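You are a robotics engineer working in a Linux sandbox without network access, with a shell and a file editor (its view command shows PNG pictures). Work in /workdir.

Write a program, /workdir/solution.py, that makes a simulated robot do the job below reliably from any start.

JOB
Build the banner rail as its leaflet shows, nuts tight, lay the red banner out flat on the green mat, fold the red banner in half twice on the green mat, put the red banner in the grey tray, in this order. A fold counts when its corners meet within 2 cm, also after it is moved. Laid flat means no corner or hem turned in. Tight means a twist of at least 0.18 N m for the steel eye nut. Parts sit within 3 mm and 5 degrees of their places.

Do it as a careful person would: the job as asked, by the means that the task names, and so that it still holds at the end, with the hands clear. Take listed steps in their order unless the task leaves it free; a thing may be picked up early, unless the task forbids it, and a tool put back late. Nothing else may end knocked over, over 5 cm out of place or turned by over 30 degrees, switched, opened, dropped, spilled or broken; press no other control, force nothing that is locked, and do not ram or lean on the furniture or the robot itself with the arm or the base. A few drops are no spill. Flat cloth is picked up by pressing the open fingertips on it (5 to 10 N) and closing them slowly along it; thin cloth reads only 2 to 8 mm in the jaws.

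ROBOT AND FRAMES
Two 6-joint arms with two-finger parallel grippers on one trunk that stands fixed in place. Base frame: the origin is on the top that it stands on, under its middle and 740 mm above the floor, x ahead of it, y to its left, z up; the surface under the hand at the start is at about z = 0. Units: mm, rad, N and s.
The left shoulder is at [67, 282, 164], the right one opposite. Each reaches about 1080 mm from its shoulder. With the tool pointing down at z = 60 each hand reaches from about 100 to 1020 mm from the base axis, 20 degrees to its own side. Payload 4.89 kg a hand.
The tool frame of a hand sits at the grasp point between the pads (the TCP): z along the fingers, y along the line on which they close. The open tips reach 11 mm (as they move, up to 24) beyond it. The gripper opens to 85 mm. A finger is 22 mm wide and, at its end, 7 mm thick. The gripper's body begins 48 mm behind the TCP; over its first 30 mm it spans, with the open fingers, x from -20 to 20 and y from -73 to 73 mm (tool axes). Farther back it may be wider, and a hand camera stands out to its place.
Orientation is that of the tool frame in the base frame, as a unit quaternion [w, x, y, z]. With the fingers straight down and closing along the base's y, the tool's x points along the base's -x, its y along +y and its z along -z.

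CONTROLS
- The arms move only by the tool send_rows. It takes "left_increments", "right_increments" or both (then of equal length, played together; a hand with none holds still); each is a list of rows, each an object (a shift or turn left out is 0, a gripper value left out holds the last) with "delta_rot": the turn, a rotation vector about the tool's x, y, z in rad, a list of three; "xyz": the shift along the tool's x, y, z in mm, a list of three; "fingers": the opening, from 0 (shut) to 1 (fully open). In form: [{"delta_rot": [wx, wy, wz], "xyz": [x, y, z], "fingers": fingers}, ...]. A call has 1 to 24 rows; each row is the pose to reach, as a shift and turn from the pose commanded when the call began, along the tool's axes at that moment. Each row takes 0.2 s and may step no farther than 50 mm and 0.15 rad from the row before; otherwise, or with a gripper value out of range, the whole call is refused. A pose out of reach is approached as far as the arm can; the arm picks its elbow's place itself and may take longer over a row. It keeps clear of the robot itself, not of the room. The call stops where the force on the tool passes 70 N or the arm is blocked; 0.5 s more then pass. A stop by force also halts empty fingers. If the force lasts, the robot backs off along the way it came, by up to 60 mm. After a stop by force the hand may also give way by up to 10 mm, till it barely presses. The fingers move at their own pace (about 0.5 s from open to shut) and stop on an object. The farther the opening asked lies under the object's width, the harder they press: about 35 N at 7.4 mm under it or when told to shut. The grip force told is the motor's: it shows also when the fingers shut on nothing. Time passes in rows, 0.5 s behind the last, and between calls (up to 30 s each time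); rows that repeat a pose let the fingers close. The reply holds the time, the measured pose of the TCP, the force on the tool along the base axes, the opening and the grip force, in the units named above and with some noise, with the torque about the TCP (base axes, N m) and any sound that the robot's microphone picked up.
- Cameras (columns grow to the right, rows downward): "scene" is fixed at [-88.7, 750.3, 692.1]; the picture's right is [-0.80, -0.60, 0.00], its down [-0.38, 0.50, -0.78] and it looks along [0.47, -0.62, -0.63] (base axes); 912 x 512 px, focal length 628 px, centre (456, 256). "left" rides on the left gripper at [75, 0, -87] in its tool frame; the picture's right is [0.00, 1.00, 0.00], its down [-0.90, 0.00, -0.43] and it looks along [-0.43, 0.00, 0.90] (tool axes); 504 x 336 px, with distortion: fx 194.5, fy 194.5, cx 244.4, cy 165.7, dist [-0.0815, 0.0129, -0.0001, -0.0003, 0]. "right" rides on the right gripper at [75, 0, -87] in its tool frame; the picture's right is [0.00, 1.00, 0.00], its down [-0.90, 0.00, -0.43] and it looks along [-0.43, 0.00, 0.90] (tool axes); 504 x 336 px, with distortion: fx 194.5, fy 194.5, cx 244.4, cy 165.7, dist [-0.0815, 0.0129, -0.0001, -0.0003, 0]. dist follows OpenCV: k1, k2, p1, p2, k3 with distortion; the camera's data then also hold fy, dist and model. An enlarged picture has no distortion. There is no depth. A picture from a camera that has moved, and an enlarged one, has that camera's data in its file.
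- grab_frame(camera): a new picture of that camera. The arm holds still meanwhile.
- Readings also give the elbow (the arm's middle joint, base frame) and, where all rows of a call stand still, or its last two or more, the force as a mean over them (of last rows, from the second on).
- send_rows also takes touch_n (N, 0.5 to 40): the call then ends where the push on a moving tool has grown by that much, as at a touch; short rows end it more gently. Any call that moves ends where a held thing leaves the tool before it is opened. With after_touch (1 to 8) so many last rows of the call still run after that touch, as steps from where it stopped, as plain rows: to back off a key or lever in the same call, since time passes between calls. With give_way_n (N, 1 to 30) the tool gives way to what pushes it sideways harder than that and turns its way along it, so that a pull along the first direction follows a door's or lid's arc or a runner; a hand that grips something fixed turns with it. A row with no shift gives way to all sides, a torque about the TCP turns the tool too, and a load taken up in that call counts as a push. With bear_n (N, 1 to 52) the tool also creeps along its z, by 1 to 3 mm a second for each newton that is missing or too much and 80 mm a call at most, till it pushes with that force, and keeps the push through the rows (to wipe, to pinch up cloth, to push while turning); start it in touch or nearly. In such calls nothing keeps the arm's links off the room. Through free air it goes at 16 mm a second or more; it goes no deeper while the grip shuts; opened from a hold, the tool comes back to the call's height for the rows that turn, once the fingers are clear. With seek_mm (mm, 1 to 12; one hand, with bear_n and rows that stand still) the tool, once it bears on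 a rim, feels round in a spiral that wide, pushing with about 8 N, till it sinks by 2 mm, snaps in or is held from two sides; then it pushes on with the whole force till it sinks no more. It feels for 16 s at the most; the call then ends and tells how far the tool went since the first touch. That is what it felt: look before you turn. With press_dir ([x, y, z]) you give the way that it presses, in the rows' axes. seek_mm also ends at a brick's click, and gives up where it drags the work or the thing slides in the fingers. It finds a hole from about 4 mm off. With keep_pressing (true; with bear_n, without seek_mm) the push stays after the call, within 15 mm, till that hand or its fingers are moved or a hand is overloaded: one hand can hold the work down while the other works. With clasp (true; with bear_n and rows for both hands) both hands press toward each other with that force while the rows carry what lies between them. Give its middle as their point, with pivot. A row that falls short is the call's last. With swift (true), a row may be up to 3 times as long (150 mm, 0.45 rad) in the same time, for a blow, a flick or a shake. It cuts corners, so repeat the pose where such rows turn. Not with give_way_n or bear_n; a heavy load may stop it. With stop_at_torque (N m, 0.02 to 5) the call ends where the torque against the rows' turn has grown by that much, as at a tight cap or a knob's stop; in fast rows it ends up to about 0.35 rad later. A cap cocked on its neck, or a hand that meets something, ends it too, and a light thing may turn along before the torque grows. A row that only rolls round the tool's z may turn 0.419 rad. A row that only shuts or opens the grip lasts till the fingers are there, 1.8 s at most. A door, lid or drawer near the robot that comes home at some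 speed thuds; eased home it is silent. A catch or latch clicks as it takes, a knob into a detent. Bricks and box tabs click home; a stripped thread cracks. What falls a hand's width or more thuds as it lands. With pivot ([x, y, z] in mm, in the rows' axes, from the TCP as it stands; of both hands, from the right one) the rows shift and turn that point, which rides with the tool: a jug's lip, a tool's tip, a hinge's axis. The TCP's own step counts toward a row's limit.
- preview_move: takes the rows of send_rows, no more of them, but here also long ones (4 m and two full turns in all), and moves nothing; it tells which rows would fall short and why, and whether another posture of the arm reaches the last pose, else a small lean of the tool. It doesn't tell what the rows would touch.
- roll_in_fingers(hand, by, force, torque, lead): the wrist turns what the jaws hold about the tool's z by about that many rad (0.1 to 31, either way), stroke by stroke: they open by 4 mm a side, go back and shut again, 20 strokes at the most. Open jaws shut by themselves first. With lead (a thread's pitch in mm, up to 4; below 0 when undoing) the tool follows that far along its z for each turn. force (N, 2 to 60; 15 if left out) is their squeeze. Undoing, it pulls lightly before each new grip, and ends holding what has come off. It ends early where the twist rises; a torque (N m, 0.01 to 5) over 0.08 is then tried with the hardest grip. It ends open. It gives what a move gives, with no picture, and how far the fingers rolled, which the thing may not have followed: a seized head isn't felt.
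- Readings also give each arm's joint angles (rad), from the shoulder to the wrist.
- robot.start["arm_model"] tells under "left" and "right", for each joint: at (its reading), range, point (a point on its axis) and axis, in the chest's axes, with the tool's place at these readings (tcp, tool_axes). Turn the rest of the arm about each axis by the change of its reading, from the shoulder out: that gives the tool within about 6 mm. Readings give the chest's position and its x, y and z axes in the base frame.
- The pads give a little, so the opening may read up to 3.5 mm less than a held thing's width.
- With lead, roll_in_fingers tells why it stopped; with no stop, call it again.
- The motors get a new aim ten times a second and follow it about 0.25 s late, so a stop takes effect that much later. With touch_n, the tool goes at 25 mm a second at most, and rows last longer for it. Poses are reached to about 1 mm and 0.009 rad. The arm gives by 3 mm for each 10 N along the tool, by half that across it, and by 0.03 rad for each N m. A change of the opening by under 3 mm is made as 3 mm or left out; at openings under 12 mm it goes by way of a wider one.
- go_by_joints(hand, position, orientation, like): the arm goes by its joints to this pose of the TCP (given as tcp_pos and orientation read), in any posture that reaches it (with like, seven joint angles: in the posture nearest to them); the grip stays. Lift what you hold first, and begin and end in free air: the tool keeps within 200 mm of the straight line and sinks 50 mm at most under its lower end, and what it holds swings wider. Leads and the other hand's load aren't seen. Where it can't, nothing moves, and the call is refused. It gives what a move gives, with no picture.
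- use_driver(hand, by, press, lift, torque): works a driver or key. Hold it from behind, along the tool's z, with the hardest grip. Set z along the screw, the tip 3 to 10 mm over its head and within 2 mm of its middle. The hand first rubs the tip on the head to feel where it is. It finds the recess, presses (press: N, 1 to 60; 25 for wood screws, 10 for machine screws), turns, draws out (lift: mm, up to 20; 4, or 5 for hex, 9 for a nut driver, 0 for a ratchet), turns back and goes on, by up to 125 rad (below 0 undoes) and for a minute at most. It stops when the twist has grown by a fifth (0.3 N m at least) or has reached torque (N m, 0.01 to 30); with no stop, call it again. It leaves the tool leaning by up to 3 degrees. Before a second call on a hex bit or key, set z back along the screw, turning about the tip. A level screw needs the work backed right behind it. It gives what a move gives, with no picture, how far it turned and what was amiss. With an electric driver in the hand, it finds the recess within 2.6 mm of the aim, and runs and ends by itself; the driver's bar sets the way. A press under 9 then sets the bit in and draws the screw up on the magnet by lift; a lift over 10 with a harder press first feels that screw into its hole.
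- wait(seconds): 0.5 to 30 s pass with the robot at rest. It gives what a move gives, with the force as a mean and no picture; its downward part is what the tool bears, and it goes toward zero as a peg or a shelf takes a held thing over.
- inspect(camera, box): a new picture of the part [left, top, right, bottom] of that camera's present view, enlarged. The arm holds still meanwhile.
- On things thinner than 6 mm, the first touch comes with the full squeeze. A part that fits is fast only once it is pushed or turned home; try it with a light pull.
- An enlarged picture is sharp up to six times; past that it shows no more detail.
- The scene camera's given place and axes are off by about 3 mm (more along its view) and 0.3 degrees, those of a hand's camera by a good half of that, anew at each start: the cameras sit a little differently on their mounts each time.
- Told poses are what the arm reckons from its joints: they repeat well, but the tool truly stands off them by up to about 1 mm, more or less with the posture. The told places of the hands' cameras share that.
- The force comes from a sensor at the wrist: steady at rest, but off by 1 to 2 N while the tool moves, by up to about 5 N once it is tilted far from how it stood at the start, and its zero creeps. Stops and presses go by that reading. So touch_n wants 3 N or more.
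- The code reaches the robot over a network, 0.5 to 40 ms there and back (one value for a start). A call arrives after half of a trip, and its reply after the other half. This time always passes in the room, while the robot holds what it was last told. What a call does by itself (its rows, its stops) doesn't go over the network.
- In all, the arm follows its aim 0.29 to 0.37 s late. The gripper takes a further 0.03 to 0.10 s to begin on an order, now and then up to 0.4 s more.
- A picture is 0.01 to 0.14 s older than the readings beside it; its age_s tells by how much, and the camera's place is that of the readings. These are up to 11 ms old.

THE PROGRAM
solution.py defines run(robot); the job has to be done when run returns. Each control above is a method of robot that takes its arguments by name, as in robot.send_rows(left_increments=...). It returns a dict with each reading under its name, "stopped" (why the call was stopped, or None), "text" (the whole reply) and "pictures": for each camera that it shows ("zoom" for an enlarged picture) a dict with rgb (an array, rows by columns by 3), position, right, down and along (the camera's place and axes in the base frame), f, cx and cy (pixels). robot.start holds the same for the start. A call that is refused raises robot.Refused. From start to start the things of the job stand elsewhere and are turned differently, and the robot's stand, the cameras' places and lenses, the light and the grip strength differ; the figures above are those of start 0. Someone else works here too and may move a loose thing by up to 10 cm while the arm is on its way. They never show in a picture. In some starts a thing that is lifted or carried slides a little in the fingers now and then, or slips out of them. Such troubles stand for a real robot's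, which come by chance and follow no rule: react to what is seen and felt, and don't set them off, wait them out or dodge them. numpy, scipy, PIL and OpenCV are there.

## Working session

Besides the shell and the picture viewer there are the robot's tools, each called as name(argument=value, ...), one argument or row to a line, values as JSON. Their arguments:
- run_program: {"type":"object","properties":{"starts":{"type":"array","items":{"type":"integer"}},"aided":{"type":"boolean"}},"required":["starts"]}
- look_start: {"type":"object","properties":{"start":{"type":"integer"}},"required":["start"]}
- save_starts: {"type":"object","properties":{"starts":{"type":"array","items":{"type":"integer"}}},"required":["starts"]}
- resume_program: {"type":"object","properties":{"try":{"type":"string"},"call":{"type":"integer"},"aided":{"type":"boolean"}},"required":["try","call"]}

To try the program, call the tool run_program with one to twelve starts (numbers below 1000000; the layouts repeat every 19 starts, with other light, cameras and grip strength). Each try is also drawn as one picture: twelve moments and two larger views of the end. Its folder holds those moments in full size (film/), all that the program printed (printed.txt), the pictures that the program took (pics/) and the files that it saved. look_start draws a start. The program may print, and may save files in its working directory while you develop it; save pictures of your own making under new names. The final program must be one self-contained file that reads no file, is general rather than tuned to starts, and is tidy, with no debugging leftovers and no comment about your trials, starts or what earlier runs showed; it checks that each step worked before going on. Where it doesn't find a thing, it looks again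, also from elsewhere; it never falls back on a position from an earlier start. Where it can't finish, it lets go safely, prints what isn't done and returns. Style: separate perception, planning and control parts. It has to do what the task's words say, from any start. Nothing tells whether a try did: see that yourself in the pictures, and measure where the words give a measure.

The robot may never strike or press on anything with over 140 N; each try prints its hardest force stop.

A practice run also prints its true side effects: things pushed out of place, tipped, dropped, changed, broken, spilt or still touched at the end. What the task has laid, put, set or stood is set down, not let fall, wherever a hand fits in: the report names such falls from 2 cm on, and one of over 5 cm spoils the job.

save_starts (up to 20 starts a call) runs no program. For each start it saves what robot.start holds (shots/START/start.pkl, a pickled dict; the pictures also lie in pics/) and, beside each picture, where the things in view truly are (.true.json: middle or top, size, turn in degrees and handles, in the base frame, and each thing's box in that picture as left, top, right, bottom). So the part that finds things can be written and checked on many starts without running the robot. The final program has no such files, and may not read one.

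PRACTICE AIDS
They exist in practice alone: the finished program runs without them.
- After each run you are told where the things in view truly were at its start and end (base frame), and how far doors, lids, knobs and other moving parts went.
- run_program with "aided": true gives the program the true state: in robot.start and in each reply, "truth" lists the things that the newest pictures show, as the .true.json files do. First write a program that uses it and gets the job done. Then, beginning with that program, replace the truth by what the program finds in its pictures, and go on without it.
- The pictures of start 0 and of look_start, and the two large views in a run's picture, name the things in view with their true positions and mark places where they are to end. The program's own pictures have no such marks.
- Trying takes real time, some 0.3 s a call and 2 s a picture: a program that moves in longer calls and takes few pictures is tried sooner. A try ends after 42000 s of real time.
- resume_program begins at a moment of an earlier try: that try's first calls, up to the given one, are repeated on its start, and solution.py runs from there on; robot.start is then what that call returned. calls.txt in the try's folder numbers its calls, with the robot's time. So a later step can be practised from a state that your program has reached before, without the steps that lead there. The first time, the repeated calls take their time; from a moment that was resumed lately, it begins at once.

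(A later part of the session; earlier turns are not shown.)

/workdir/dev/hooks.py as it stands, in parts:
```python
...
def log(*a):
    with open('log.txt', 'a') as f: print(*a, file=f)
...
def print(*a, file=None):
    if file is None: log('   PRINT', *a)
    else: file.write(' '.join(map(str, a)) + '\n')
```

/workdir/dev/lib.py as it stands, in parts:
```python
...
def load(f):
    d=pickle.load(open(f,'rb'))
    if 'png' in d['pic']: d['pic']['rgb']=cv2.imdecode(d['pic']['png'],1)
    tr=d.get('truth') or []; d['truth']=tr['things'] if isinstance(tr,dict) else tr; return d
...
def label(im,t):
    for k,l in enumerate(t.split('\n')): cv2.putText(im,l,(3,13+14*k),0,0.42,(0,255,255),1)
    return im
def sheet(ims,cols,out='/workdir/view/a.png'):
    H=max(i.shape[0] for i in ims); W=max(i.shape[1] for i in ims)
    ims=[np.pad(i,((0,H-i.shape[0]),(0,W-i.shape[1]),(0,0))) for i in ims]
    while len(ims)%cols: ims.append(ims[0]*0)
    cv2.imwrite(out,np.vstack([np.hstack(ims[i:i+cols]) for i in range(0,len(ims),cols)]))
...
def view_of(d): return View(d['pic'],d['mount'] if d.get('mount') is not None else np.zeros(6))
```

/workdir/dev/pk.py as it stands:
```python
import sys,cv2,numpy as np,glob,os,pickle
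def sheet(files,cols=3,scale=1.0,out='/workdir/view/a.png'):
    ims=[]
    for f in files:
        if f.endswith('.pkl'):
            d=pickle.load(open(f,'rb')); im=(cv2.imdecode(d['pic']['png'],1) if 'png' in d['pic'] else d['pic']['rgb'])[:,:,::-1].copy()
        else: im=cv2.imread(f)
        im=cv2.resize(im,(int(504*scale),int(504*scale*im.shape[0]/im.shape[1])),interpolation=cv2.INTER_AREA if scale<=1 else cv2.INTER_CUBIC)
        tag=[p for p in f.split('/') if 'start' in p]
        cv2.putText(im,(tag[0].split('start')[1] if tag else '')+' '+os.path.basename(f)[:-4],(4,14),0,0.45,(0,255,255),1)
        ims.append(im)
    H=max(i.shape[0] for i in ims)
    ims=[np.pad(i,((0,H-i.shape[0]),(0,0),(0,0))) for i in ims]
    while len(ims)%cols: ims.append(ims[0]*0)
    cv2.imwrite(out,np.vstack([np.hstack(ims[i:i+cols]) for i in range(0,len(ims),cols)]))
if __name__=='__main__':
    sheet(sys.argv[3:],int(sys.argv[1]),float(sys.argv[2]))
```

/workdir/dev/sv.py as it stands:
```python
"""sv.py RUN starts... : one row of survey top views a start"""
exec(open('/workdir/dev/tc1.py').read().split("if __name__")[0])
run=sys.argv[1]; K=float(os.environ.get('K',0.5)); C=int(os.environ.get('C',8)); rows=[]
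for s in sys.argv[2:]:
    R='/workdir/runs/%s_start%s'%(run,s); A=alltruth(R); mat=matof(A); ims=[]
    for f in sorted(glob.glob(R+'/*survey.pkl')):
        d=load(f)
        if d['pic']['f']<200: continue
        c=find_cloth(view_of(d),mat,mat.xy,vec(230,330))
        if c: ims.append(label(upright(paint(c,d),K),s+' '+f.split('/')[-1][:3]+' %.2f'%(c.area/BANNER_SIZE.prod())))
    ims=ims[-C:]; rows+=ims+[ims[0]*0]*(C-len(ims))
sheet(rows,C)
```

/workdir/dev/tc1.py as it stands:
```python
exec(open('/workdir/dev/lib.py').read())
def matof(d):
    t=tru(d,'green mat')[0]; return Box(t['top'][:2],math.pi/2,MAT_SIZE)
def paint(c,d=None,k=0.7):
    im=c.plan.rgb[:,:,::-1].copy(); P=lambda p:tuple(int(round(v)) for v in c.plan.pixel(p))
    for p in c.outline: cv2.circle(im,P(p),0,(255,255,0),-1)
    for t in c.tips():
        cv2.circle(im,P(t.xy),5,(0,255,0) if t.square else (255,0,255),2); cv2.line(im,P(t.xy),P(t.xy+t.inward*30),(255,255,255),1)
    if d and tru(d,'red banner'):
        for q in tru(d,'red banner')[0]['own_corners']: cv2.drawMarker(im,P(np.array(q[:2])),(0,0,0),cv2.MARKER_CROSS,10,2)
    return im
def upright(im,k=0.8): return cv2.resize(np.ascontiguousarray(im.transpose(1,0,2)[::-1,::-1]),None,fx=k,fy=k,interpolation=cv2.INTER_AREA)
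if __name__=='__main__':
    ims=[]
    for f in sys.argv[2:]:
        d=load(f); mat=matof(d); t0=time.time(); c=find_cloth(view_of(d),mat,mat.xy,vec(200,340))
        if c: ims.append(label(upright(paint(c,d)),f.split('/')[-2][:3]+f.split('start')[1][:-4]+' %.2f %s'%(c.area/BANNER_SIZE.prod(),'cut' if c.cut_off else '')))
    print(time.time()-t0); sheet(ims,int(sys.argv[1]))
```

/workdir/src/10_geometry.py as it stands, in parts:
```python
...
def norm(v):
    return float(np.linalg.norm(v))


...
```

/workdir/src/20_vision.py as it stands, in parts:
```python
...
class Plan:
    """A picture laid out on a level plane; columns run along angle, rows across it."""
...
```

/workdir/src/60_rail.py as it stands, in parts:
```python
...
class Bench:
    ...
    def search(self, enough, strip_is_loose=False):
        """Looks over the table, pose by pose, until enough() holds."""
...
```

View /workdir/view/a.png

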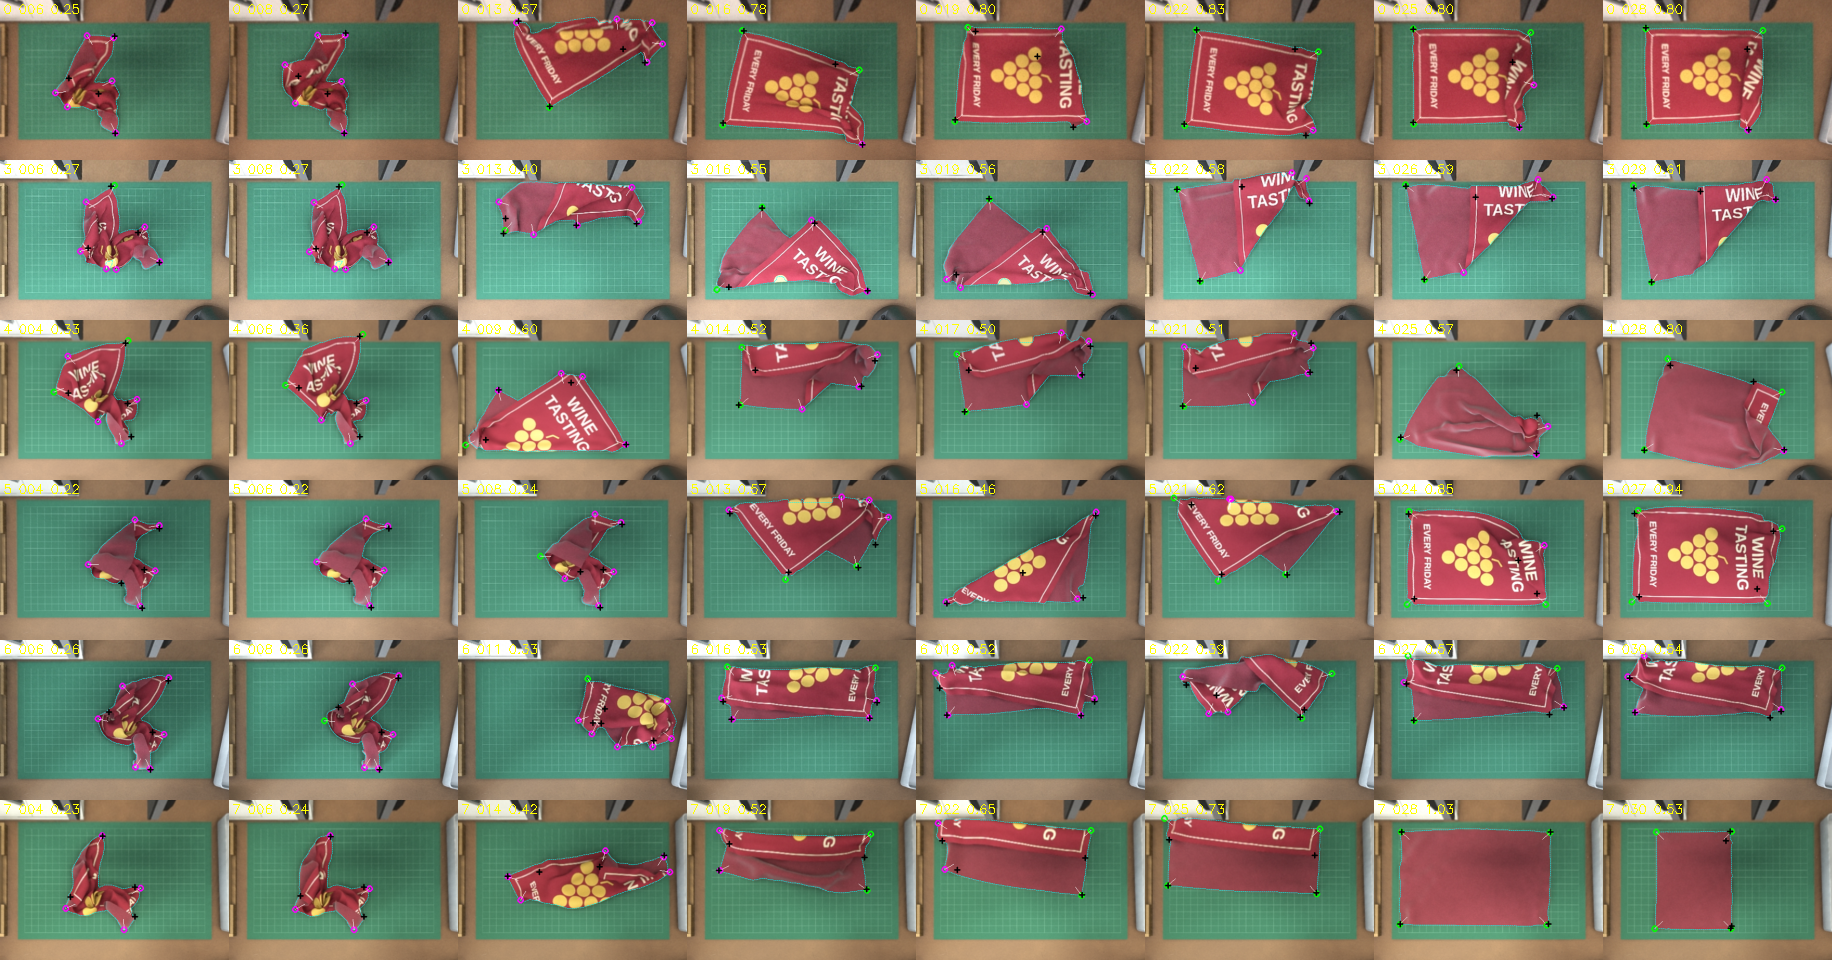

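```bash
cd /workdir && K=0.52 python dev/sv.py 022 1 2 8 9 10 11; for s in 0 3 4 5 6 7 8; do grep -E "^(8|9|10|11|12) |= pinch|pinched" runs/022_start$s/log.txt | head -6 | grep -vE " pic " | sed -E 's/ T-?0\.[0-9]+ j-?[0-9.]+//' | cut -c1-130; done
```

```text
   = pinch [r (468.5,-62.5) in121 yaw0.54]
9 6.5 pinch<pinch  r(468.1,-62.7,38.1) F(0.3,0.0,0.3) w46.0 
10 8.8 press_and_stroke<pinch bear_n=7 r(456.4,-42.9,28.7) F(0.0,-2.0,7.2) w0.0 
11 10.2 pinch<pinch  r(455.7,-43.3,53.5) F(0.1,0.0,-0.2) w0.0 
   C pinched False (218,-102,4) (331,-54,4) (495,-100,4) (374,31,32) open 0.24 top 63.0
   = pinch [r (426.8,-136.2) in151 yaw1.07]
9 7.8 pinch<pinch  r(427.7,-136.3,38.0) F(0.5,0.0,0.1) w46.0 
10 10.0 press_and_stroke<pinch bear_n=7 r(407.1,-125.1,28.6) F(1.1,-1.1,6.0) w0.0 
11 11.3 pinch<pinch  r(407.0,-125.7,53.8) F(-0.2,0.2,-0.6) w0.0 
   C pinched False (256,-279,4) (343,-218,4) (470,-146,4) (301,-75,17) open 0.26 top 68.0
   = pinch [r (459.4,-155.1) in134 yaw0.77]
9 6.9 pinch<pinch  r(460.0,-155.4,38.1) F(0.2,-0.4,0.5) w45.9 
10 9.1 press_and_stroke<pinch bear_n=7 r(444.5,-138.5,28.3) F(0.5,-2.3,7.5) w0.0 
11 10.3 pinch<pinch  r(444.9,-139.0,53.5) F(-0.1,-0.5,-0.4) w0.0 
   C pinched False (215,-198,4) (311,-188,4) (481,-172,4) (341,-17,4) open 0.33 top 76.0
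   = pinch [r (462.6,-180.5) in100 yaw0.18]
9 7.0 pinch<pinch  r(462.6,-180.6,38.2) F(0.1,-0.3,0.9) w46.0 
10 9.3 press_and_stroke<pinch bear_n=7 r(458.8,-157.7,30.4) F(0.8,-1.2,4.5) w0.0 
11 10.6 pinch<pinch  r(458.9,-157.9,54.6) F(0.7,-0.1,-0.3) w0.0 
   C pinched False (234,-179,4) (344,-186,4) (455,-224,13) (309,-118,53) open 0.22 top 60.0
   = pinch [r (462.7,-153.7) in117 yaw0.48]
9 8.4 pinch<pinch  r(462.7,-153.6,38.1) F(-0.3,0.3,0.3) w46.0 
10 10.8 press_and_stroke<pinch bear_n=7 r(451.9,-132.8,29.1) F(0.2,1.0,5.1) w0.0 
11 12.1 pinch<pinch  r(451.1,-133.4,53.8) F(-0.2,0.1,-0.1) w0.0 
   C pinched False (226,-152,4) (336,-159,4) (478,-186,6) (365,-34,50) open 0.24 top 64.0
   = pinch [r (455.8,-41.8) in152 yaw1.09]
9 8.0 pinch<pinch  r(455.4,-42.5,38.0) F(0.1,0.1,-0.4) w46.0 
10 10.2 press_and_stroke<pinch bear_n=7 r(436.1,-31.5,28.8) F(1.4,1.2,6.4) w0.0 
11 11.4 pinch<pinch  r(434.9,-31.8,53.4) F(0.1,-0.1,0.1) w0.0 
   C pinched False (265,-158,4) (351,-159,4) (492,-60,18) (325,24,30) open 0.23 top 60.0
   = pinch [r (477.1,-273.2) in109 yaw0.33]
8 5.5 pinch<pinch  r(477.1,-273.8,104.2) F(-0.4,0.0,0.4) w46.0 
10 6.9 pinch<pinch  r(477.0,-273.7,38.3) F(-0.1,0.2,0.7) w46.0 
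11 9.2 press_and_stroke<pinch bear_n=7 r(469.9,-251.3,29.7) F(-0.2,-0.2,0.2) w0.0 
12 10.3 pinch<pinch  r(469.7,-251.3,54.6) F(-0.5,-0.5,-0.1) w0.0 
```

View /workdir/view/a.png

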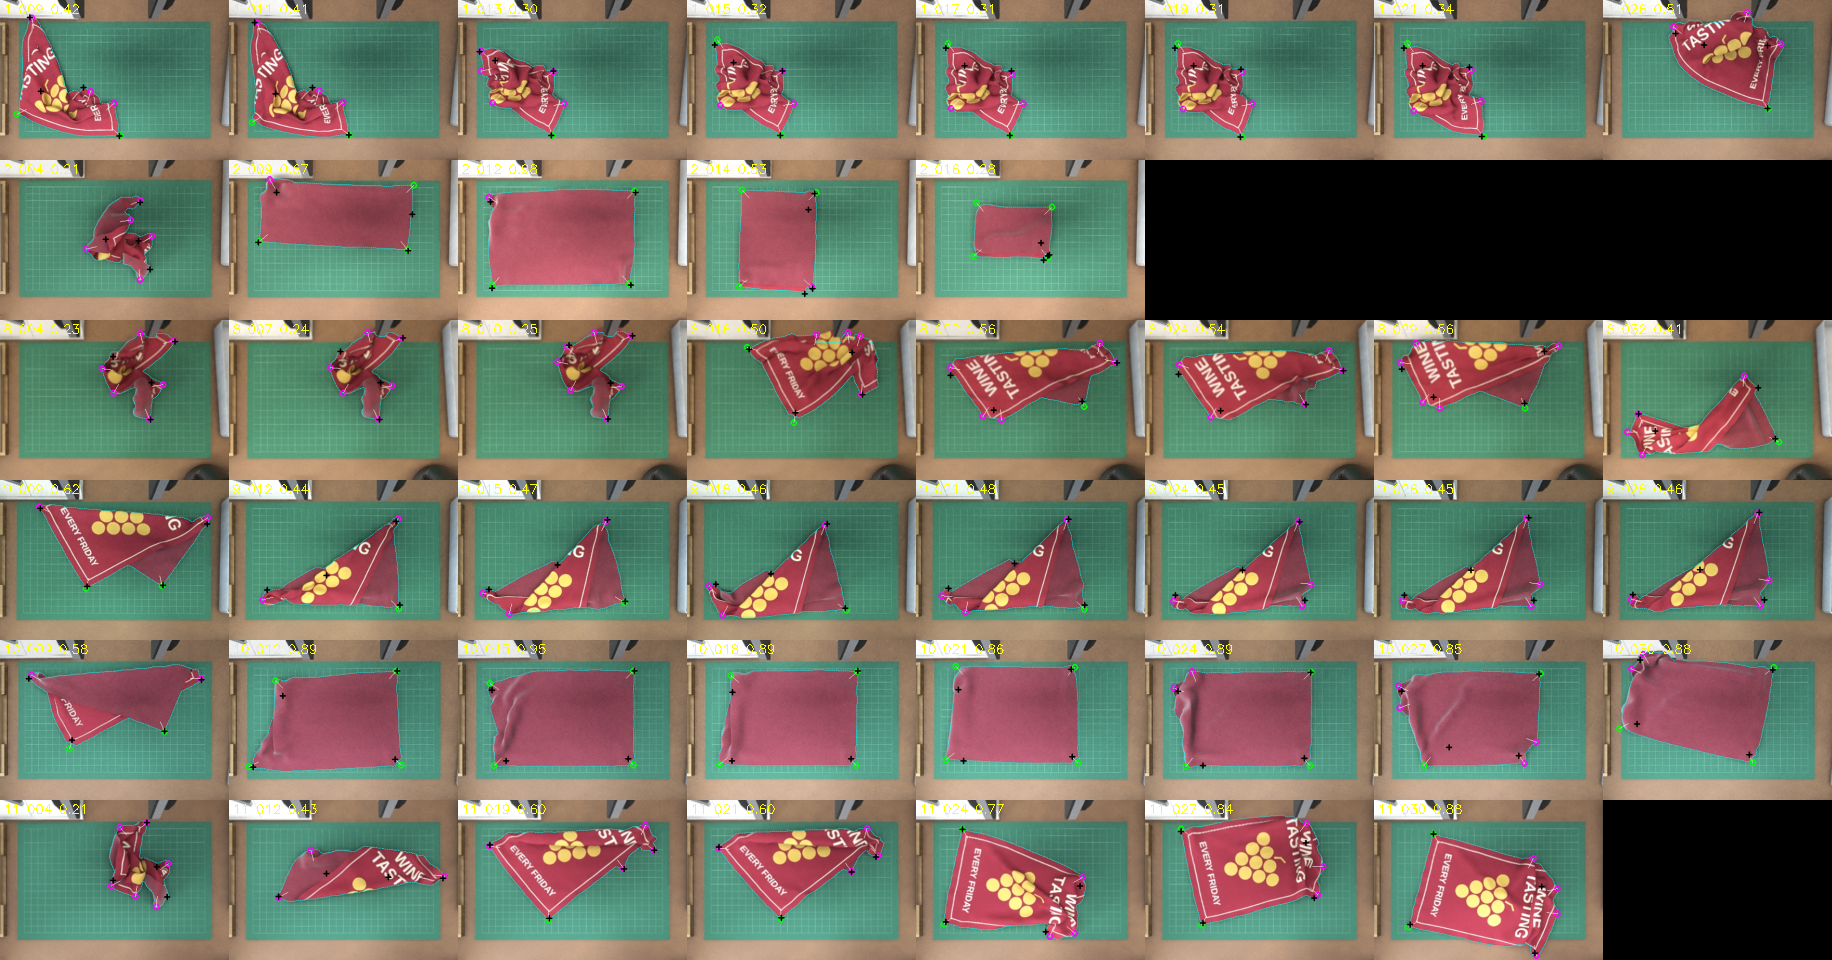

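```bash
cd /workdir && cat > dev/an1.py <<'E'
import re,glob,numpy as np,sys
P=lambda s:np.array([[float(x) for x in m.split(',')] for m in re.findall(r'\(([-\d.]+,[-\d.]+,[-\d.]+)\)',s)])
for s in range(12):
    L=open('/workdir/runs/022_start%d/log.txt'%s).read().splitlines(); C=None; pos={}; cur=None; W={}
    for l in L:
        for h,p,w in re.findall(r' ([lr])\(([-\d.,]+)\) F\S+ T\S+ j\S+ w([\d.]+)',l): pos[h]=np.array(eval(p)); W[h]=float(w)
        if l.startswith('   = pinch'):
            ps=re.findall(r'\[(\w) \(([-\d.,]+)\) in(-?\d+)',l); cur=None
            if len(ps)==2:
                cur={}
                for h,p,a in ps:
                    p=np.array(eval(p)); a=np.radians(int(a)); u=np.array([np.cos(a),np.sin(a)]); k=np.linalg.norm(C[:,:2]-p+u*42,axis=1).argmin(); d=C[k,:2]-p
                    if np.linalg.norm(d+u*42)<24: cur[h]=[k,'%d%s pre(%.0f,%.0f,z%.0f)'%(s,h,-d@u,abs(u[0]*d[1]-u[1]*d[0]),C[k,2])]
        if l.startswith('   C '):
            C=P(l); tag=l.split()[1]
            if cur:
                for h,v in cur.items():
                    d=C[v[0]]-pos[h]+(0,0,24); sg=1 if h=='l' else -1
                    if tag=='pinched': v[1]+=' w%.1f'%W[h]
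                    if tag in('taut','laid'): v[1]+=' %s(x%.0f o%.0f z%.0f)'%(tag,d[0],sg*d[1],d[2]); v.append(pos[h].copy())
                    if tag=='survey' and len(v)>2: d=C[v[0]]-v[-1]; print(v[1],'end(x%.0f o%.0f z%.0f)'%(d[0],sg*d[1],C[v[0],2]),'fw' if v[-1][0]>v[-2][0] else 'bk')
                    elif tag=='survey': print(v[1],'MISS')
                if tag=='survey': cur=None
E
python dev/an1.py
```

```text
0l pre(40,7,z4) w2.4 taut(x-8 o6 z-16) laid(x-7 o17 z-7) end(x-4 o44 z4) bk
0l pre(38,9,z4) w2.8 taut(x11 o-3 z-20) laid(x-2 o-5 z-8) end(x3 o-8 z4) fw
0l pre(41,5,z4) w2.4 taut(x-6 o1 z-19) laid(x-6 o17 z-6) end(x-8 o43 z4) bk
0l pre(40,9,z4) w2.4 taut(x11 o4 z-19) laid(x8 o14 z-7) end(x9 o46 z4) fw
0l pre(42,7,z4) w2.4 taut(x10 o2 z-20) laid(x10 o17 z-1) end(x14 o43 z4) fwTraceback (most recent call last):
  File "/workdir/dev/an1.py", line 21, in <module>
    if tag=='survey' and len(v)>2: d=C[v[0]]-v[-1]; print(v[1],'end(x%.0f o%.0f z%.0f)'%(d[0],sg*d[1],C[v[0],2]),'fw' if v[-1][0]>v[-2][0] else 'bk')
                                                                                                                         ^^^^^^^^^^^^^^^^^
numpy._core._exceptions._UFuncNoLoopError: ufunc 'greater' did not contain a loop with signature matching types (<class 'numpy.dtypes.Float64DType'>, <class 'numpy.dtypes.StrDType'>) -> None
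```

```bash
cd /workdir && python dev/pk.py 6 0.6 $(for s in 0 2 3 4 5 6 7 8 9 10 11 1; do ls runs/022_start$s/*take_trailing*.pkl | head -1; done) $(for s in 0 2 3 4 5 6 7 8 9 10 11 1; do ls runs/022_start$s/*take_trailing*.pkl | tail -1; done)
```

```text
(no output)
```

View /workdir/view/a.png

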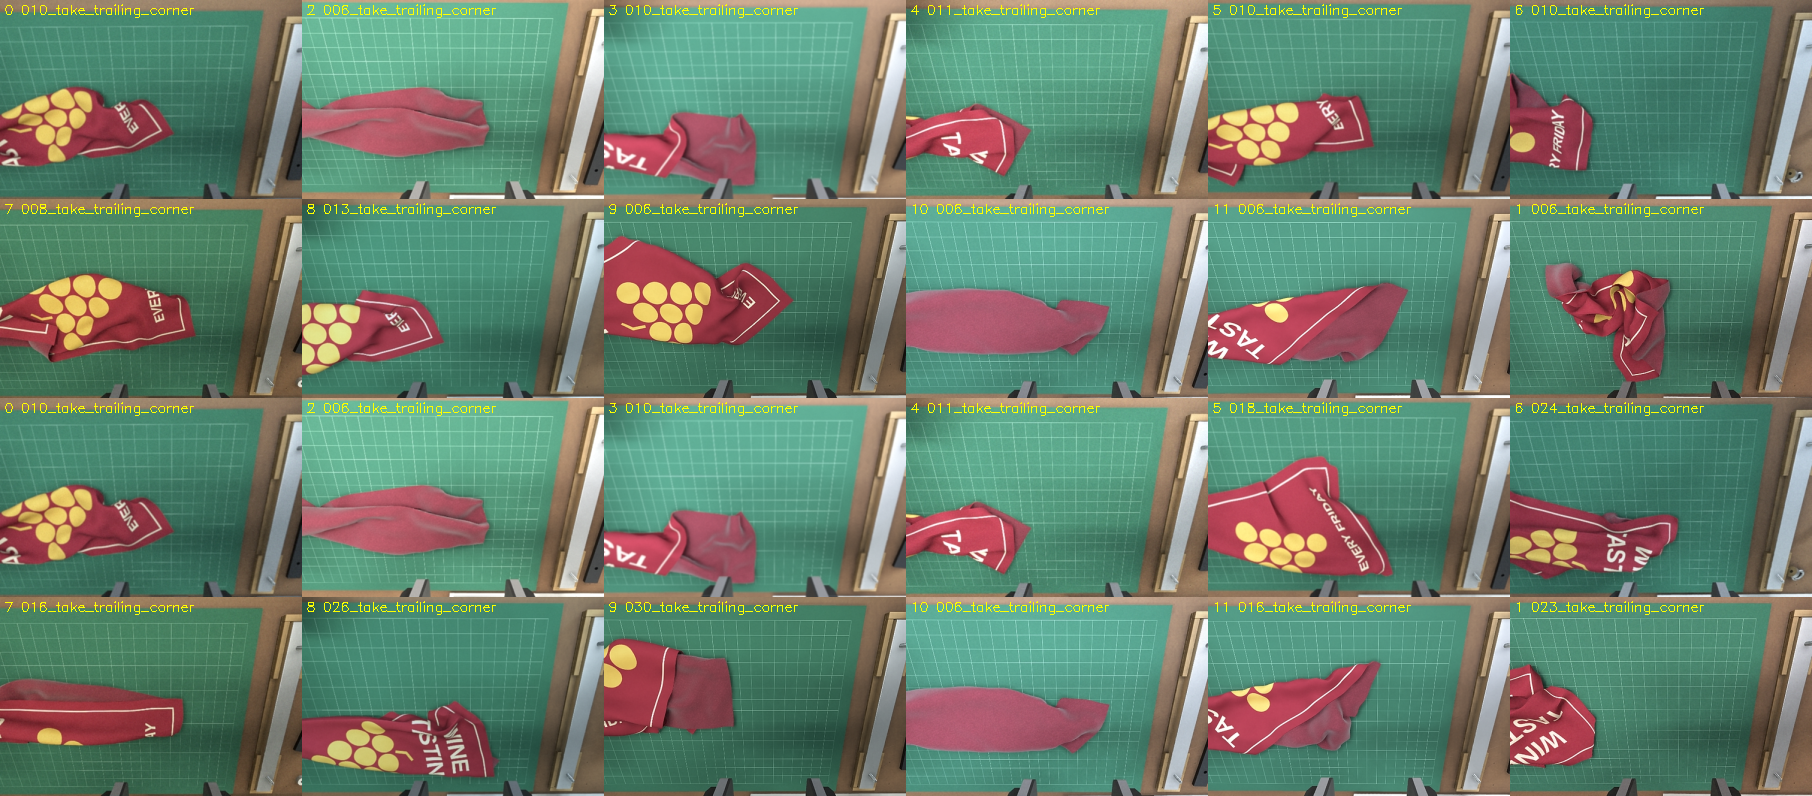

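```bash
cd /workdir && sed -i "s/if tag=='survey' and len(v)>2:/if tag=='survey' and len(v)>3:/" dev/an1.py && python dev/an1.py; echo; for s in 0 1 2 3 4 5 6 7 8 9 10 11; do grep -h STOP runs/022_start$s/log.txt | sed -E 's/ T-?0\.[0-9]+ j-?[0-9.]+//g' | cut -c1-190; done
```

```text
0l pre(40,7,z4) w2.4 taut(x-8 o6 z-16) laid(x-7 o17 z-7) end(x-4 o44 z4) bk
0l pre(38,9,z4) w2.8 taut(x11 o-3 z-20) laid(x-2 o-5 z-8) end(x3 o-8 z4) fw
0l pre(41,5,z4) w2.4 taut(x-6 o1 z-19) laid(x-6 o17 z-6) end(x-8 o43 z4) bk
0l pre(40,9,z4) w2.4 taut(x11 o4 z-19) laid(x8 o14 z-7) end(x9 o46 z4) fw
0l pre(42,7,z4) w2.4 taut(x10 o2 z-20) laid(x10 o17 z-1) end(x14 o43 z4) fw
1r pre(39,10,z5) w0.0 laid(x-4 o64 z-9) MISS
2l pre(45,12,z4) w0.7 taut(x-17 o2 z-53) laid(x-13 o44 z-7) end(x-25 o24 z4) bk
2r pre(43,12,z4) w2.2 taut(x-12 o0 z-19) laid(x-15 o16 z-7) end(x-18 o38 z4) bk
3l pre(46,19,z7) w2.4 taut(x-27 o12 z-12) laid(x-15 o-14 z-6) end(x-16 o-11 z4) bk
3r pre(49,11,z4) w2.4 taut(x-32 o23 z-24) laid(x-43 o29 z-2) end(x-38 o47 z5) bk
3l pre(43,10,z5) w2.4 taut(x9 o8 z-18) laid(x9 o18 z-6) end(x9 o49 z4) fw
3l pre(43,11,z4) w2.4 taut(x16 o10 z-17) laid(x15 o18 z-6) end(x16 o45 z5) fw
3r pre(56,3,z19) w1.9 taut(x14 o56 z-55) laid(x-9 o60 z3) end(x-19 o65 z12) fw
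3l pre(41,4,z5) w2.4 taut(x6 o7 z-17) laid(x7 o17 z-6) end(x10 o42 z5) fw
3r pre(47,4,z12) w3.1 taut(x-25 o23 z-10) laid(x-22 o16 z-4) end(x-21 o47 z7) fw
4r pre(42,1,z4) w2.7 taut(x-5 o7 z-17) laid(x-14 o15 z2) end(x-21 o13 z4) bk
4r pre(34,18,z4) w4.9 taut(x-15 o39 z20) laid(x-13 o36 z5) end(x17 o46 z7) fw
4r pre(42,3,z7) w7.6 taut(x-11 o26 z0) laid(x-7 o19 z-7) end(x25 o53 z4) fw
4l pre(44,6,z4) w1.6 taut(x-13 o2 z-25) laid(x10 o36 z0) end(x13 o56 z4) bk
4r pre(50,5,z4) w1.9 taut(x1 o13 z-35) laid(x-37 o13 z-9) end(x-46 o21 z4) bk
4l pre(41,2,z4) w2.4 taut(x-5 o6 z-18) laid(x-5 o17 z-7) end(x-25 o27 z4) bk
4r pre(46,2,z4) w2.7 taut(x-4 o40 z-39) laid(x-9 o60 z-8) end(x-28 o89 z6) bk
5l pre(43,12,z9) w3.6 taut(x-15 o14 z-10) laid(x-15 o16 z-9) end(x-13 o47 z8) bk
5r pre(47,12,z5) w2.4 taut(x-10 o8 z-36) laid(x10 o31 z5) end(x4 o45 z4) bk
5l pre(24,2,z4) w2.4 taut(x-7 o-3 z-18) laid(x4 o1 z-6) end(x1 o22 z4) bk
5r pre(56,2,z4) w2.4 taut(x-9 o24 z-44) laid(x19 o-7 z-7) end(x16 o35 z4) bk
5l pre(23,7,z4) w2.4 taut(x-2 o-6 z-17) laid(x8 o1 z-5) end(x8 o32 z4) bk
6l pre(50,1,z4) w1.2 taut(x6 o27 z-45) laid(x-31 o35 z8) end(x-42 o-12 z4) fw
6l pre(42,4,z17) w2.8 taut(x-1 o28 z-3) laid(x-7 o27 z6) end(x-21 o49 z15) fw
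7l pre(31,17,z5) w3.6 taut(x-28 o14 z-12) laid(x-29 o19 z-1) end(x-23 o51 z5) fw
7l pre(41,9,z4) w2.4 taut(x-10 o11 z-14) laid(x-10 o16 z-7) end(x-6 o48 z4) bk
7r pre(41,6,z13) w2.9 taut(x-8 o3 z-19) laid(x-12 o16 z-7) end(x-11 o47 z4) bk
8l pre(42,21,z8) w0.0 laid(x-21 o34 z-3) MISS
8r pre(33,4,z20) w2.3 laid(x-11 o16 z-3) MISS
8l pre(43,16,z4) w3.2 taut(x34 o2 z-51) laid(x77 o13 z-6) end(x78 o20 z4) bk
8r pre(35,4,z18) w2.3 taut(x3 o14 z-29) laid(x-8 o24 z14) end(x-4 o42 z17) bk
9l pre(43,2,z11) w2.0 taut(x11 o14 z-24) laid(x24 o21 z-6) end(x33 o14 z4) bk
9r pre(43,5,z5) w2.5 taut(x-2 o0 z-22) laid(x-2 o18 z-8) end(x-11 o38 z5) bk
9r pre(43,2,z5) w2.0 taut(x-4 o18 z2) laid(x9 o35 z-1) end(x2 o51 z4) bk
9r pre(46,8,z4) w2.5 taut(x-8 o10 z-34) laid(x-3 o36 z-2) end(x-18 o41 z5) bk
9l pre(36,19,z22) w2.5 taut(x37 o21 z-16) laid(x33 o20 z13) end(x38 o38 z15) bk
9r pre(39,3,z5) w2.5 taut(x-2 o12 z-14) laid(x-6 o16 z-7) end(x-10 o39 z4) bk
9r pre(43,4,z4) w7.3 taut(x9 o-2 z-26) laid(x7 o14 z-8) end(x2 o24 z4) bk
10l pre(50,11,z5) w2.8 taut(x-29 o18 z2) laid(x-28 o18 z2) end(x-17 o64 z11) bk
10r pre(42,9,z4) w3.2 taut(x-9 o-8 z-17) laid(x2 o0 z-7) end(x4 o30 z4) bk
10l pre(30,7,z11) w2.8 taut(x-4 o4 z-25) laid(x4 o-10 z-7) end(x1 o-17 z4) bk
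10r pre(24,9,z4) w2.4 taut(x9 o-0 z-5) laid(x4 o1 z-6) end(x3 o30 z4) bk
10r pre(25,10,z4) w2.8 taut(x-2 o-6 z-20) laid(x6 o1 z-8) end(x5 o29 z4) bk
10r pre(44,9,z4) w2.8 taut(x11 o-7 z-18) laid(x-1 o-2 z-7) end(x7 o24 z4) fw
10r pre(26,11,z4) w2.8 taut(x8 o4 z-14) laid(x13 o2 z-6) end(x9 o26 z4) bk
10r pre(27,12,z4) w2.8 taut(x15 o-3 z-15) laid(x14 o-6 z-8) end(x16 o-4 z5) bk
10r pre(39,7,z4) w2.4 taut(x7 o9 z-19) laid(x10 o18 z-7) end(x6 o54 z4) fw
11l pre(36,7,z8) w0.0 laid(x-39 o30 z-1) MISS
11l pre(46,7,z8) w2.4 taut(x-6 o6 z-34) laid(x3 o34 z-5) end(x1 o54 z11) bk
11l pre(41,8,z4) w2.8 taut(x9 o6 z-18) laid(x9 o17 z-6) end(x3 o46 z4) fw
11r pre(29,18,z4) w2.8 taut(x-26 o18 z-29) laid(x-36 o24 z-6) end(x-30 o33 z4) fw
11l pre(37,4,z9) w2.8 taut(x-5 o16 z-8) laid(x-4 o17 z-7) end(x-8 o32 z11) bk

50 69.4 lay<by_diagonal  l(488.6,106.7,33.5) F(0.6,-0.6,0.1) w0.0 r(489.4,-304.5,34.9) F(-0.6,0.0,1.5) w2.4 STOP the held thing left the tool; the commanded p
54 76.8 by_diagonal<spread  r(355.1,97.5,451.1) F(-0.2,0.1,0.4) w0.0 STOP the held thing left the tool; the commanded p
101 142.4 pinch<pinch  r(295.6,-15.7,55.9) F(-0.2,0.2,0.2) w0.0 STOP the held thing left the tool; the commanded p
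22 23.4 pinch<pinch  l(274.3,-157.3,32.8) F(-0.4,0.1,2.1) w3.2 r(443.5,-185.8,29.1) F(0.1,-0.2,1.2) w2.7 STOP the arm was blocked (hand on the other arm); 
22 24.8 pinch<pinch  r(459.6,-148.3,55.5) F(0.3,-0.4,-0.5) w0.0 STOP the held thing left the tool; the commanded p
49 66.8 lay<by_diagonal  l(496.1,102.7,33.6) F(0.0,-0.1,0.2) w0.0 r(495.9,-295.7,34.5) F(0.0,-0.1,1.8) w2.8 STOP the held thing left the tool; the commanded p
37 47.0 press_and_stroke<pinch bear_n=7 l(355.0,5.6,30.0) F(-0.6,-1.0,1.7) w0.0 STOP the held thing left the tool; the commanded p
28 38.9 lay<by_diagonal  l(488.9,120.0,33.3) F(-0.2,0.1,0.6) w0.0 r(487.4,-319.8,35.6) F(-0.1,-0.4,3.0) w2.0 STOP the held thing left the tool; the commanded p
107 157.3 pinch<pinch  r(417.0,-186.3,52.0) F(0.4,0.2,-0.5) w0.0 STOP the held thing left the tool; the commanded p
118 171.0 pinch<pinch  r(417.2,-183.8,51.8) F(0.8,0.0,0.0) w0.0 STOP the held thing left the tool; the commanded p
```

```bash
cd /workdir && cat > dev/an2.py <<'E'
exec(open('/workdir/dev/lib.py').read()); import re
ims={0:[],1:[]}
for s in range(12):
    R='/workdir/runs/022_start%d'%s; L=open(R+'/log.txt').read().splitlines()
    for i,l in enumerate(L):
        ps=re.findall(r'\[(\w) \(([-\d.,]+)\) in(-?\d+)',l)
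        if l.startswith('   = pinch') and len(ps)==1:
            blk=L[i:i+9]; pic=[b.split()[-1] for b in blk if ' pic ' in b]; pr=[b for b in blk if 'bear_n=7' in b]; ok=[b for b in blk if 'pinched' in b]
            if not(pic and pr and ok): continue
            d=load(R+'/'+pic[0]+'.pkl'); v=view_of(d); p=np.array(eval(ps[0][1])); a=math.radians(int(ps[0][2]))
            pl=Plan(v,p,75,6,1.0,a); im=pl.rgb[:,:,::-1].copy()
            for sg in(-1,1): cv2.rectangle(im,(75+sg*23,64),(75+sg*30,86),(255,255,0),1)
            m=re.search(r',([\d.]+)\) F\(\S+,([-\d.]+)\).* w([\d.]+)',pr[0])
            ims['True' in ok[0]].append(label(im,'%d z%s\nF%s w%s'%(s,*m.groups())))
a,b=ims[0],ims[1]; print(len(a),len(b))
sheet(a+[a[0]*0]*(-len(a)%12)+b,12)
E
python dev/an2.py
```

```text
25 41
```

View /workdir/view/a.png

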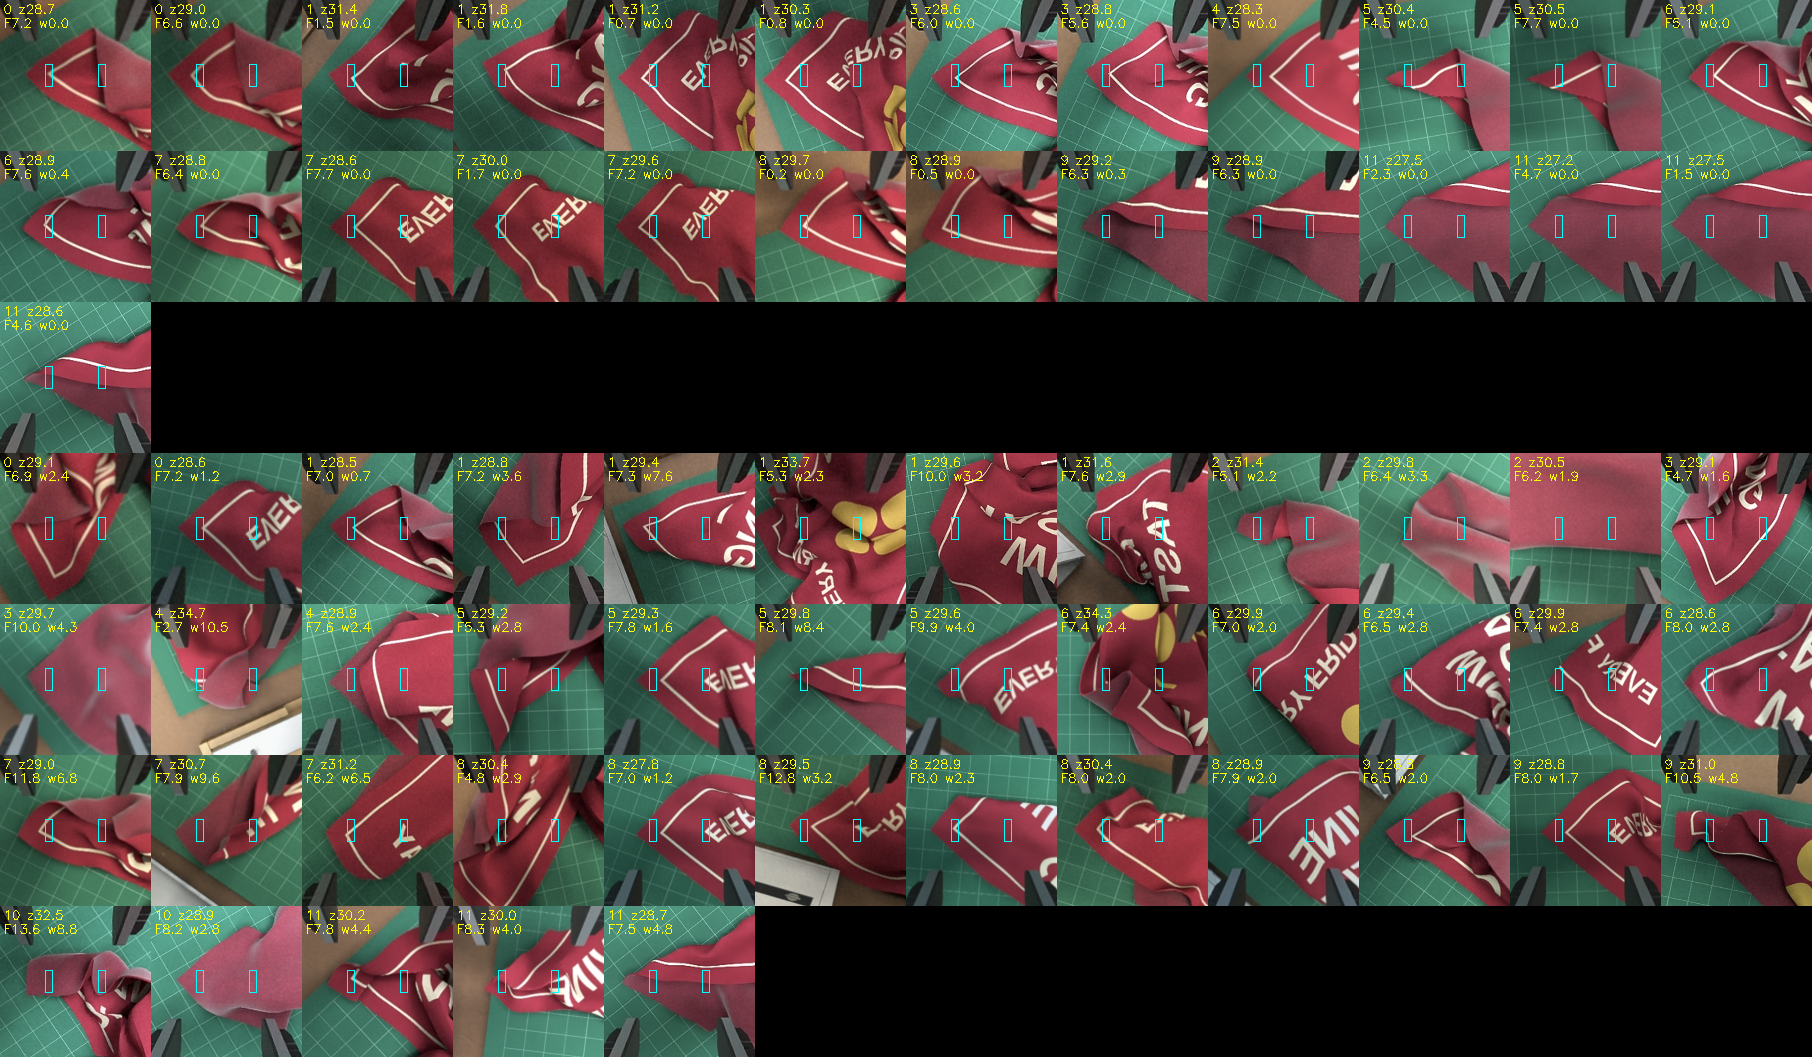

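```bash
cd /workdir && for s in 2 7; do grep variant runs/022_start$s/log.txt; sed -n '/= FLAT/,$p' runs/022_start$s/log.txt | grep -vE " pic |pinch<|survey<|File|\^\^|^    " | sed -E 's/ T-?0\.[0-9]+ j-?[0-9.]+//g' | cut -c1-150; grep -B3 "= FLAT" runs/022_start$s/log.txt | head -3; done; grep -h "C taut" runs/022_start*/log.txt | awk '{print $3}' | tr '\n' ' '; python dev/pk.py 4 0.9 runs/022_start2/0{14,16}_survey.pkl runs/022_start2/*to_tray.pkl runs/022_start7/03[02]_survey.pkl
```

```text
variant 0
   = FLAT
   = pinch [l (500.4,-71.1) in-91 yaw-0.02] [r (256.2,-66.1) in89 yaw-0.02]
48 80.1 press_and_stroke<pinch bear_n=7 l(503.2,-71.3,28.5) F(0.3,0.2,7.1) w3.0 r(254.1,-65.9,29.5) F(-1.1,-0.0,7.0) w2.2 
   C pinched True (222,94,4) (482,111,26) (509,-262,6) (239,-260,4) open 0.87 top 46.0
50 82.9 drape<first_fold  l(502.8,-70.8,161.6) F(0.3,-0.3,-0.6) w3.0 r(254.3,-66.4,163.9) F(-0.9,1.3,-1.0) w2.2 
51 87.3 drape<first_fold  l(500.2,71.4,32.1) F(0.7,-0.2,-1.1) w3.0 r(250.7,73.4,32.1) F(0.2,-1.2,-0.4) w2.2 
52 88.8 drape<first_fold  l(506.1,105.3,81.0) F(0.9,-0.2,-1.3) w18.1 r(244.6,106.4,81.7) F(0.8,1.0,-0.5) w18.5 
   C survey (216,-109,4) (459,-119,4) (506,-138,4) (231,-132,4) open 0.51 top 20.0
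   = STEP survey area 0.53
   = sheet sides (217.2,281.9,218.1,286.9) gaps (4.5,6.1,16.9,5.7) dents (3.3,3.1,3.0,5.3)
   = FOLD1
   = pinch [l (374.5,57.9) in-3 yaw-1.63] [r (364.5,-117.5) in177 yaw1.51]
59 104.1 press_and_stroke<pinch bear_n=7 l(375.4,62.6,30.0) F(0.6,-1.7,7.2) w8.5 r(364.7,-122.2,30.6) F(-0.0,1.6,6.8) w3.7 
   C pinched True (232,-113,4) (432,-118,4) (476,-140,4) (251,-132,4) open 0.44 top 47.0
61 106.7 drape<second_fold  l(374.9,62.4,122.7) F(0.7,-1.1,-0.7) w8.5 r(364.1,-122.4,123.1) F(-0.3,1.8,0.0) w3.7 
62 110.7 drape<second_fold  l(458.6,40.9,32.0) F(0.0,-1.5,1.6) w8.1 r(458.1,-144.6,31.6) F(-0.3,2.2,3.4) w3.7 
63 116.8 drape<second_fold  l(492.2,52.8,80.4) F(0.4,-0.3,-0.8) w18.1 r(490.8,-156.6,79.9) F(-0.4,0.4,0.6) w18.5 
   C survey (313,-138,5) (363,-130,7) (326,-150,4) (329,-154,4) open 0.26 top 27.0
   = STEP survey area 0.28
   = sheet sides (223.3,148.6,217.7,142.4) gaps (8.9,11.9,8.5,7.1) dents (6.1,1.5,5.6,3.0)
   = FOLD2
67 122.6 to_tray<go  r(400.1,-519.9,330.4) F(0.5,0.4,0.4) w46.2 
   tray {'name': 'grey tray', 'top': [452.0, -519.0, 4.0], 'size': [214.0, 314.0], 'yaw': -91.0}
   = pinch [r (445.4,-53.0) in-95 yaw-0.08]
72 135.9 press_and_stroke<pinch bear_n=7 r(445.7,-51.9,30.5) F(-0.5,0.1,6.2) w1.9 
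   C pinched True (316,-140,4) (365,-129,7) (335,-151,4) (347,-154,4) open 0.24 top 51.0
74 139.5 to_tray<go  r(364.8,-46.3,228.9) F(-0.8,0.3,-0.4) w1.9 
   C hang (331,-147,5) (385,-114,8) (437,-34,46) (328,-97,88) open 0.16 top 222.0
76 142.7 to_tray<go  r(452.5,-441.5,228.1) F(0.0,0.5,0.0) w1.9 
   C over (389,-265,4) (430,-267,4) (473,-496,42) (416,-427,83) open 0.2 top 222.0
77 145.8 to_tray<go  r(449.8,-580.9,43.1) F(-0.7,0.3,0.7) w1.9 
   C laid (378,-290,4) (426,-291,4) (511,-516,13) (420,-467,5) open 0.29 top 55.0
78 148.2 press_and_stroke<unpinch bear_n=5 r(450.0,-580.7,36.7) F(-0.3,0.8,0.8) w56.2 
   C intray (378,-293,4) (425,-294,4) (508,-511,5) (418,-462,5) open 0.3 top 52.0
80 151.8 to_tray<go  r(452.1,-518.8,303.8) F(-0.4,0.6,0.2) w56.2 
   C END (378,-293,4) (425,-294,4) (508,-511,5) (418,-462,5) open 0.3 top 52.0
DONE
real 2167.2023265361786
   C survey (233,132,4) (481,137,23) (509,-282,5) (242,-268,4) open 0.96 top 23.0
   = STEP survey area 0.98
   = sheet sides (418.9,267.4,415.2,277.3) gaps (8.7,11.0,9.1,9.3) dents (9.0,11.2,4.2,9.9)
variant 0
   = FLAT
   = pinch [l (502.1,-63.9) in-91 yaw-0.02] [r (254.3,-58.3) in89 yaw-0.02]
120 173.9 press_and_stroke<pinch bear_n=7 l(504.9,-64.3,29.9) F(-0.7,-0.6,7.2) w5.5 r(251.3,-58.6,29.9) F(-0.3,-1.5,7.4) w2.4 
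   C pinched True (246,136,4) (513,126,15) (513,-256,4) (242,-251,4) open 0.89 top 47.0
122 176.7 drape<first_fold  l(504.3,-64.2,161.2) F(-0.4,-0.3,-1.1) w2.4 r(251.1,-59.7,162.9) F(0.6,-0.2,-1.9) w2.4 
123 181.1 drape<first_fold  l(495.9,73.6,31.1) F(0.2,-0.3,0.3) w2.4 r(243.3,73.3,31.2) F(3.3,-1.8,-1.7) w2.4 
124 182.6 drape<first_fold  l(501.4,107.3,80.5) F(0.0,-0.2,-0.2) w18.4 r(237.6,106.6,81.1) F(2.6,-1.8,-1.5) w18.4 
   C survey (232,-137,4) (484,-124,4) (511,-136,4) (238,-141,6) open 0.51 top 13.0
   = STEP survey area 0.53
   = sheet sides (216.1,278.7,218.6,283.7) gaps (0.2,1.5,5.1,7.1) dents (2.9,4.0,1.6,3.0)
   = FOLD1
   = pinch [l (369.3,56.9) in0 yaw-1.57] [r (370.3,-118.4) in-180 yaw1.58]
131 195.4 press_and_stroke<pinch bear_n=7 l(369.6,61.3,30.6) F(-0.8,-0.5,7.1) w4.0 r(370.5,-123.4,30.8) F(-1.4,0.3,7.2) w8.4 
   C pinched True (254,-137,4) (467,-120,4) (477,-141,5) (268,-140,6) open 0.42 top 55.0
133 198.0 drape<second_fold  l(369.1,61.5,123.4) F(0.1,0.0,-1.1) w4.0 r(369.8,-123.5,123.1) F(0.1,-0.1,-1.0) w8.4 
134 201.2 drape<second_fold  l(453.2,42.4,31.3) F(-1.1,-0.6,0.7) w4.0 r(454.0,-142.0,31.9) F(-1.6,-0.6,1.0) w8.4 
Traceback (most recent call last):
SystemError: dev time limit

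real 3106.4313685894012
   C survey (245,155,4) (510,150,15) (510,-279,4) (244,-273,4) open 0.98 top 15.0
   = STEP survey area 1.03
   = sheet sides (430.4,275.5,431.5,276.1) gaps (5.3,4.7,5.4,8.0) dents (9.8,6.4,3.4,5.3)
409 282 259 265 262 244 440 187 411 315 343 309 267 284 262 291 379 304 281 309 318 381 343 324 365 325 300 313 326 317 361 297 332 271 313 291 319 397 303 411 298 303 293 377 332 368 349 329 381 347 344 334 358 406 390 333 440 331 285 260 317 297 
```

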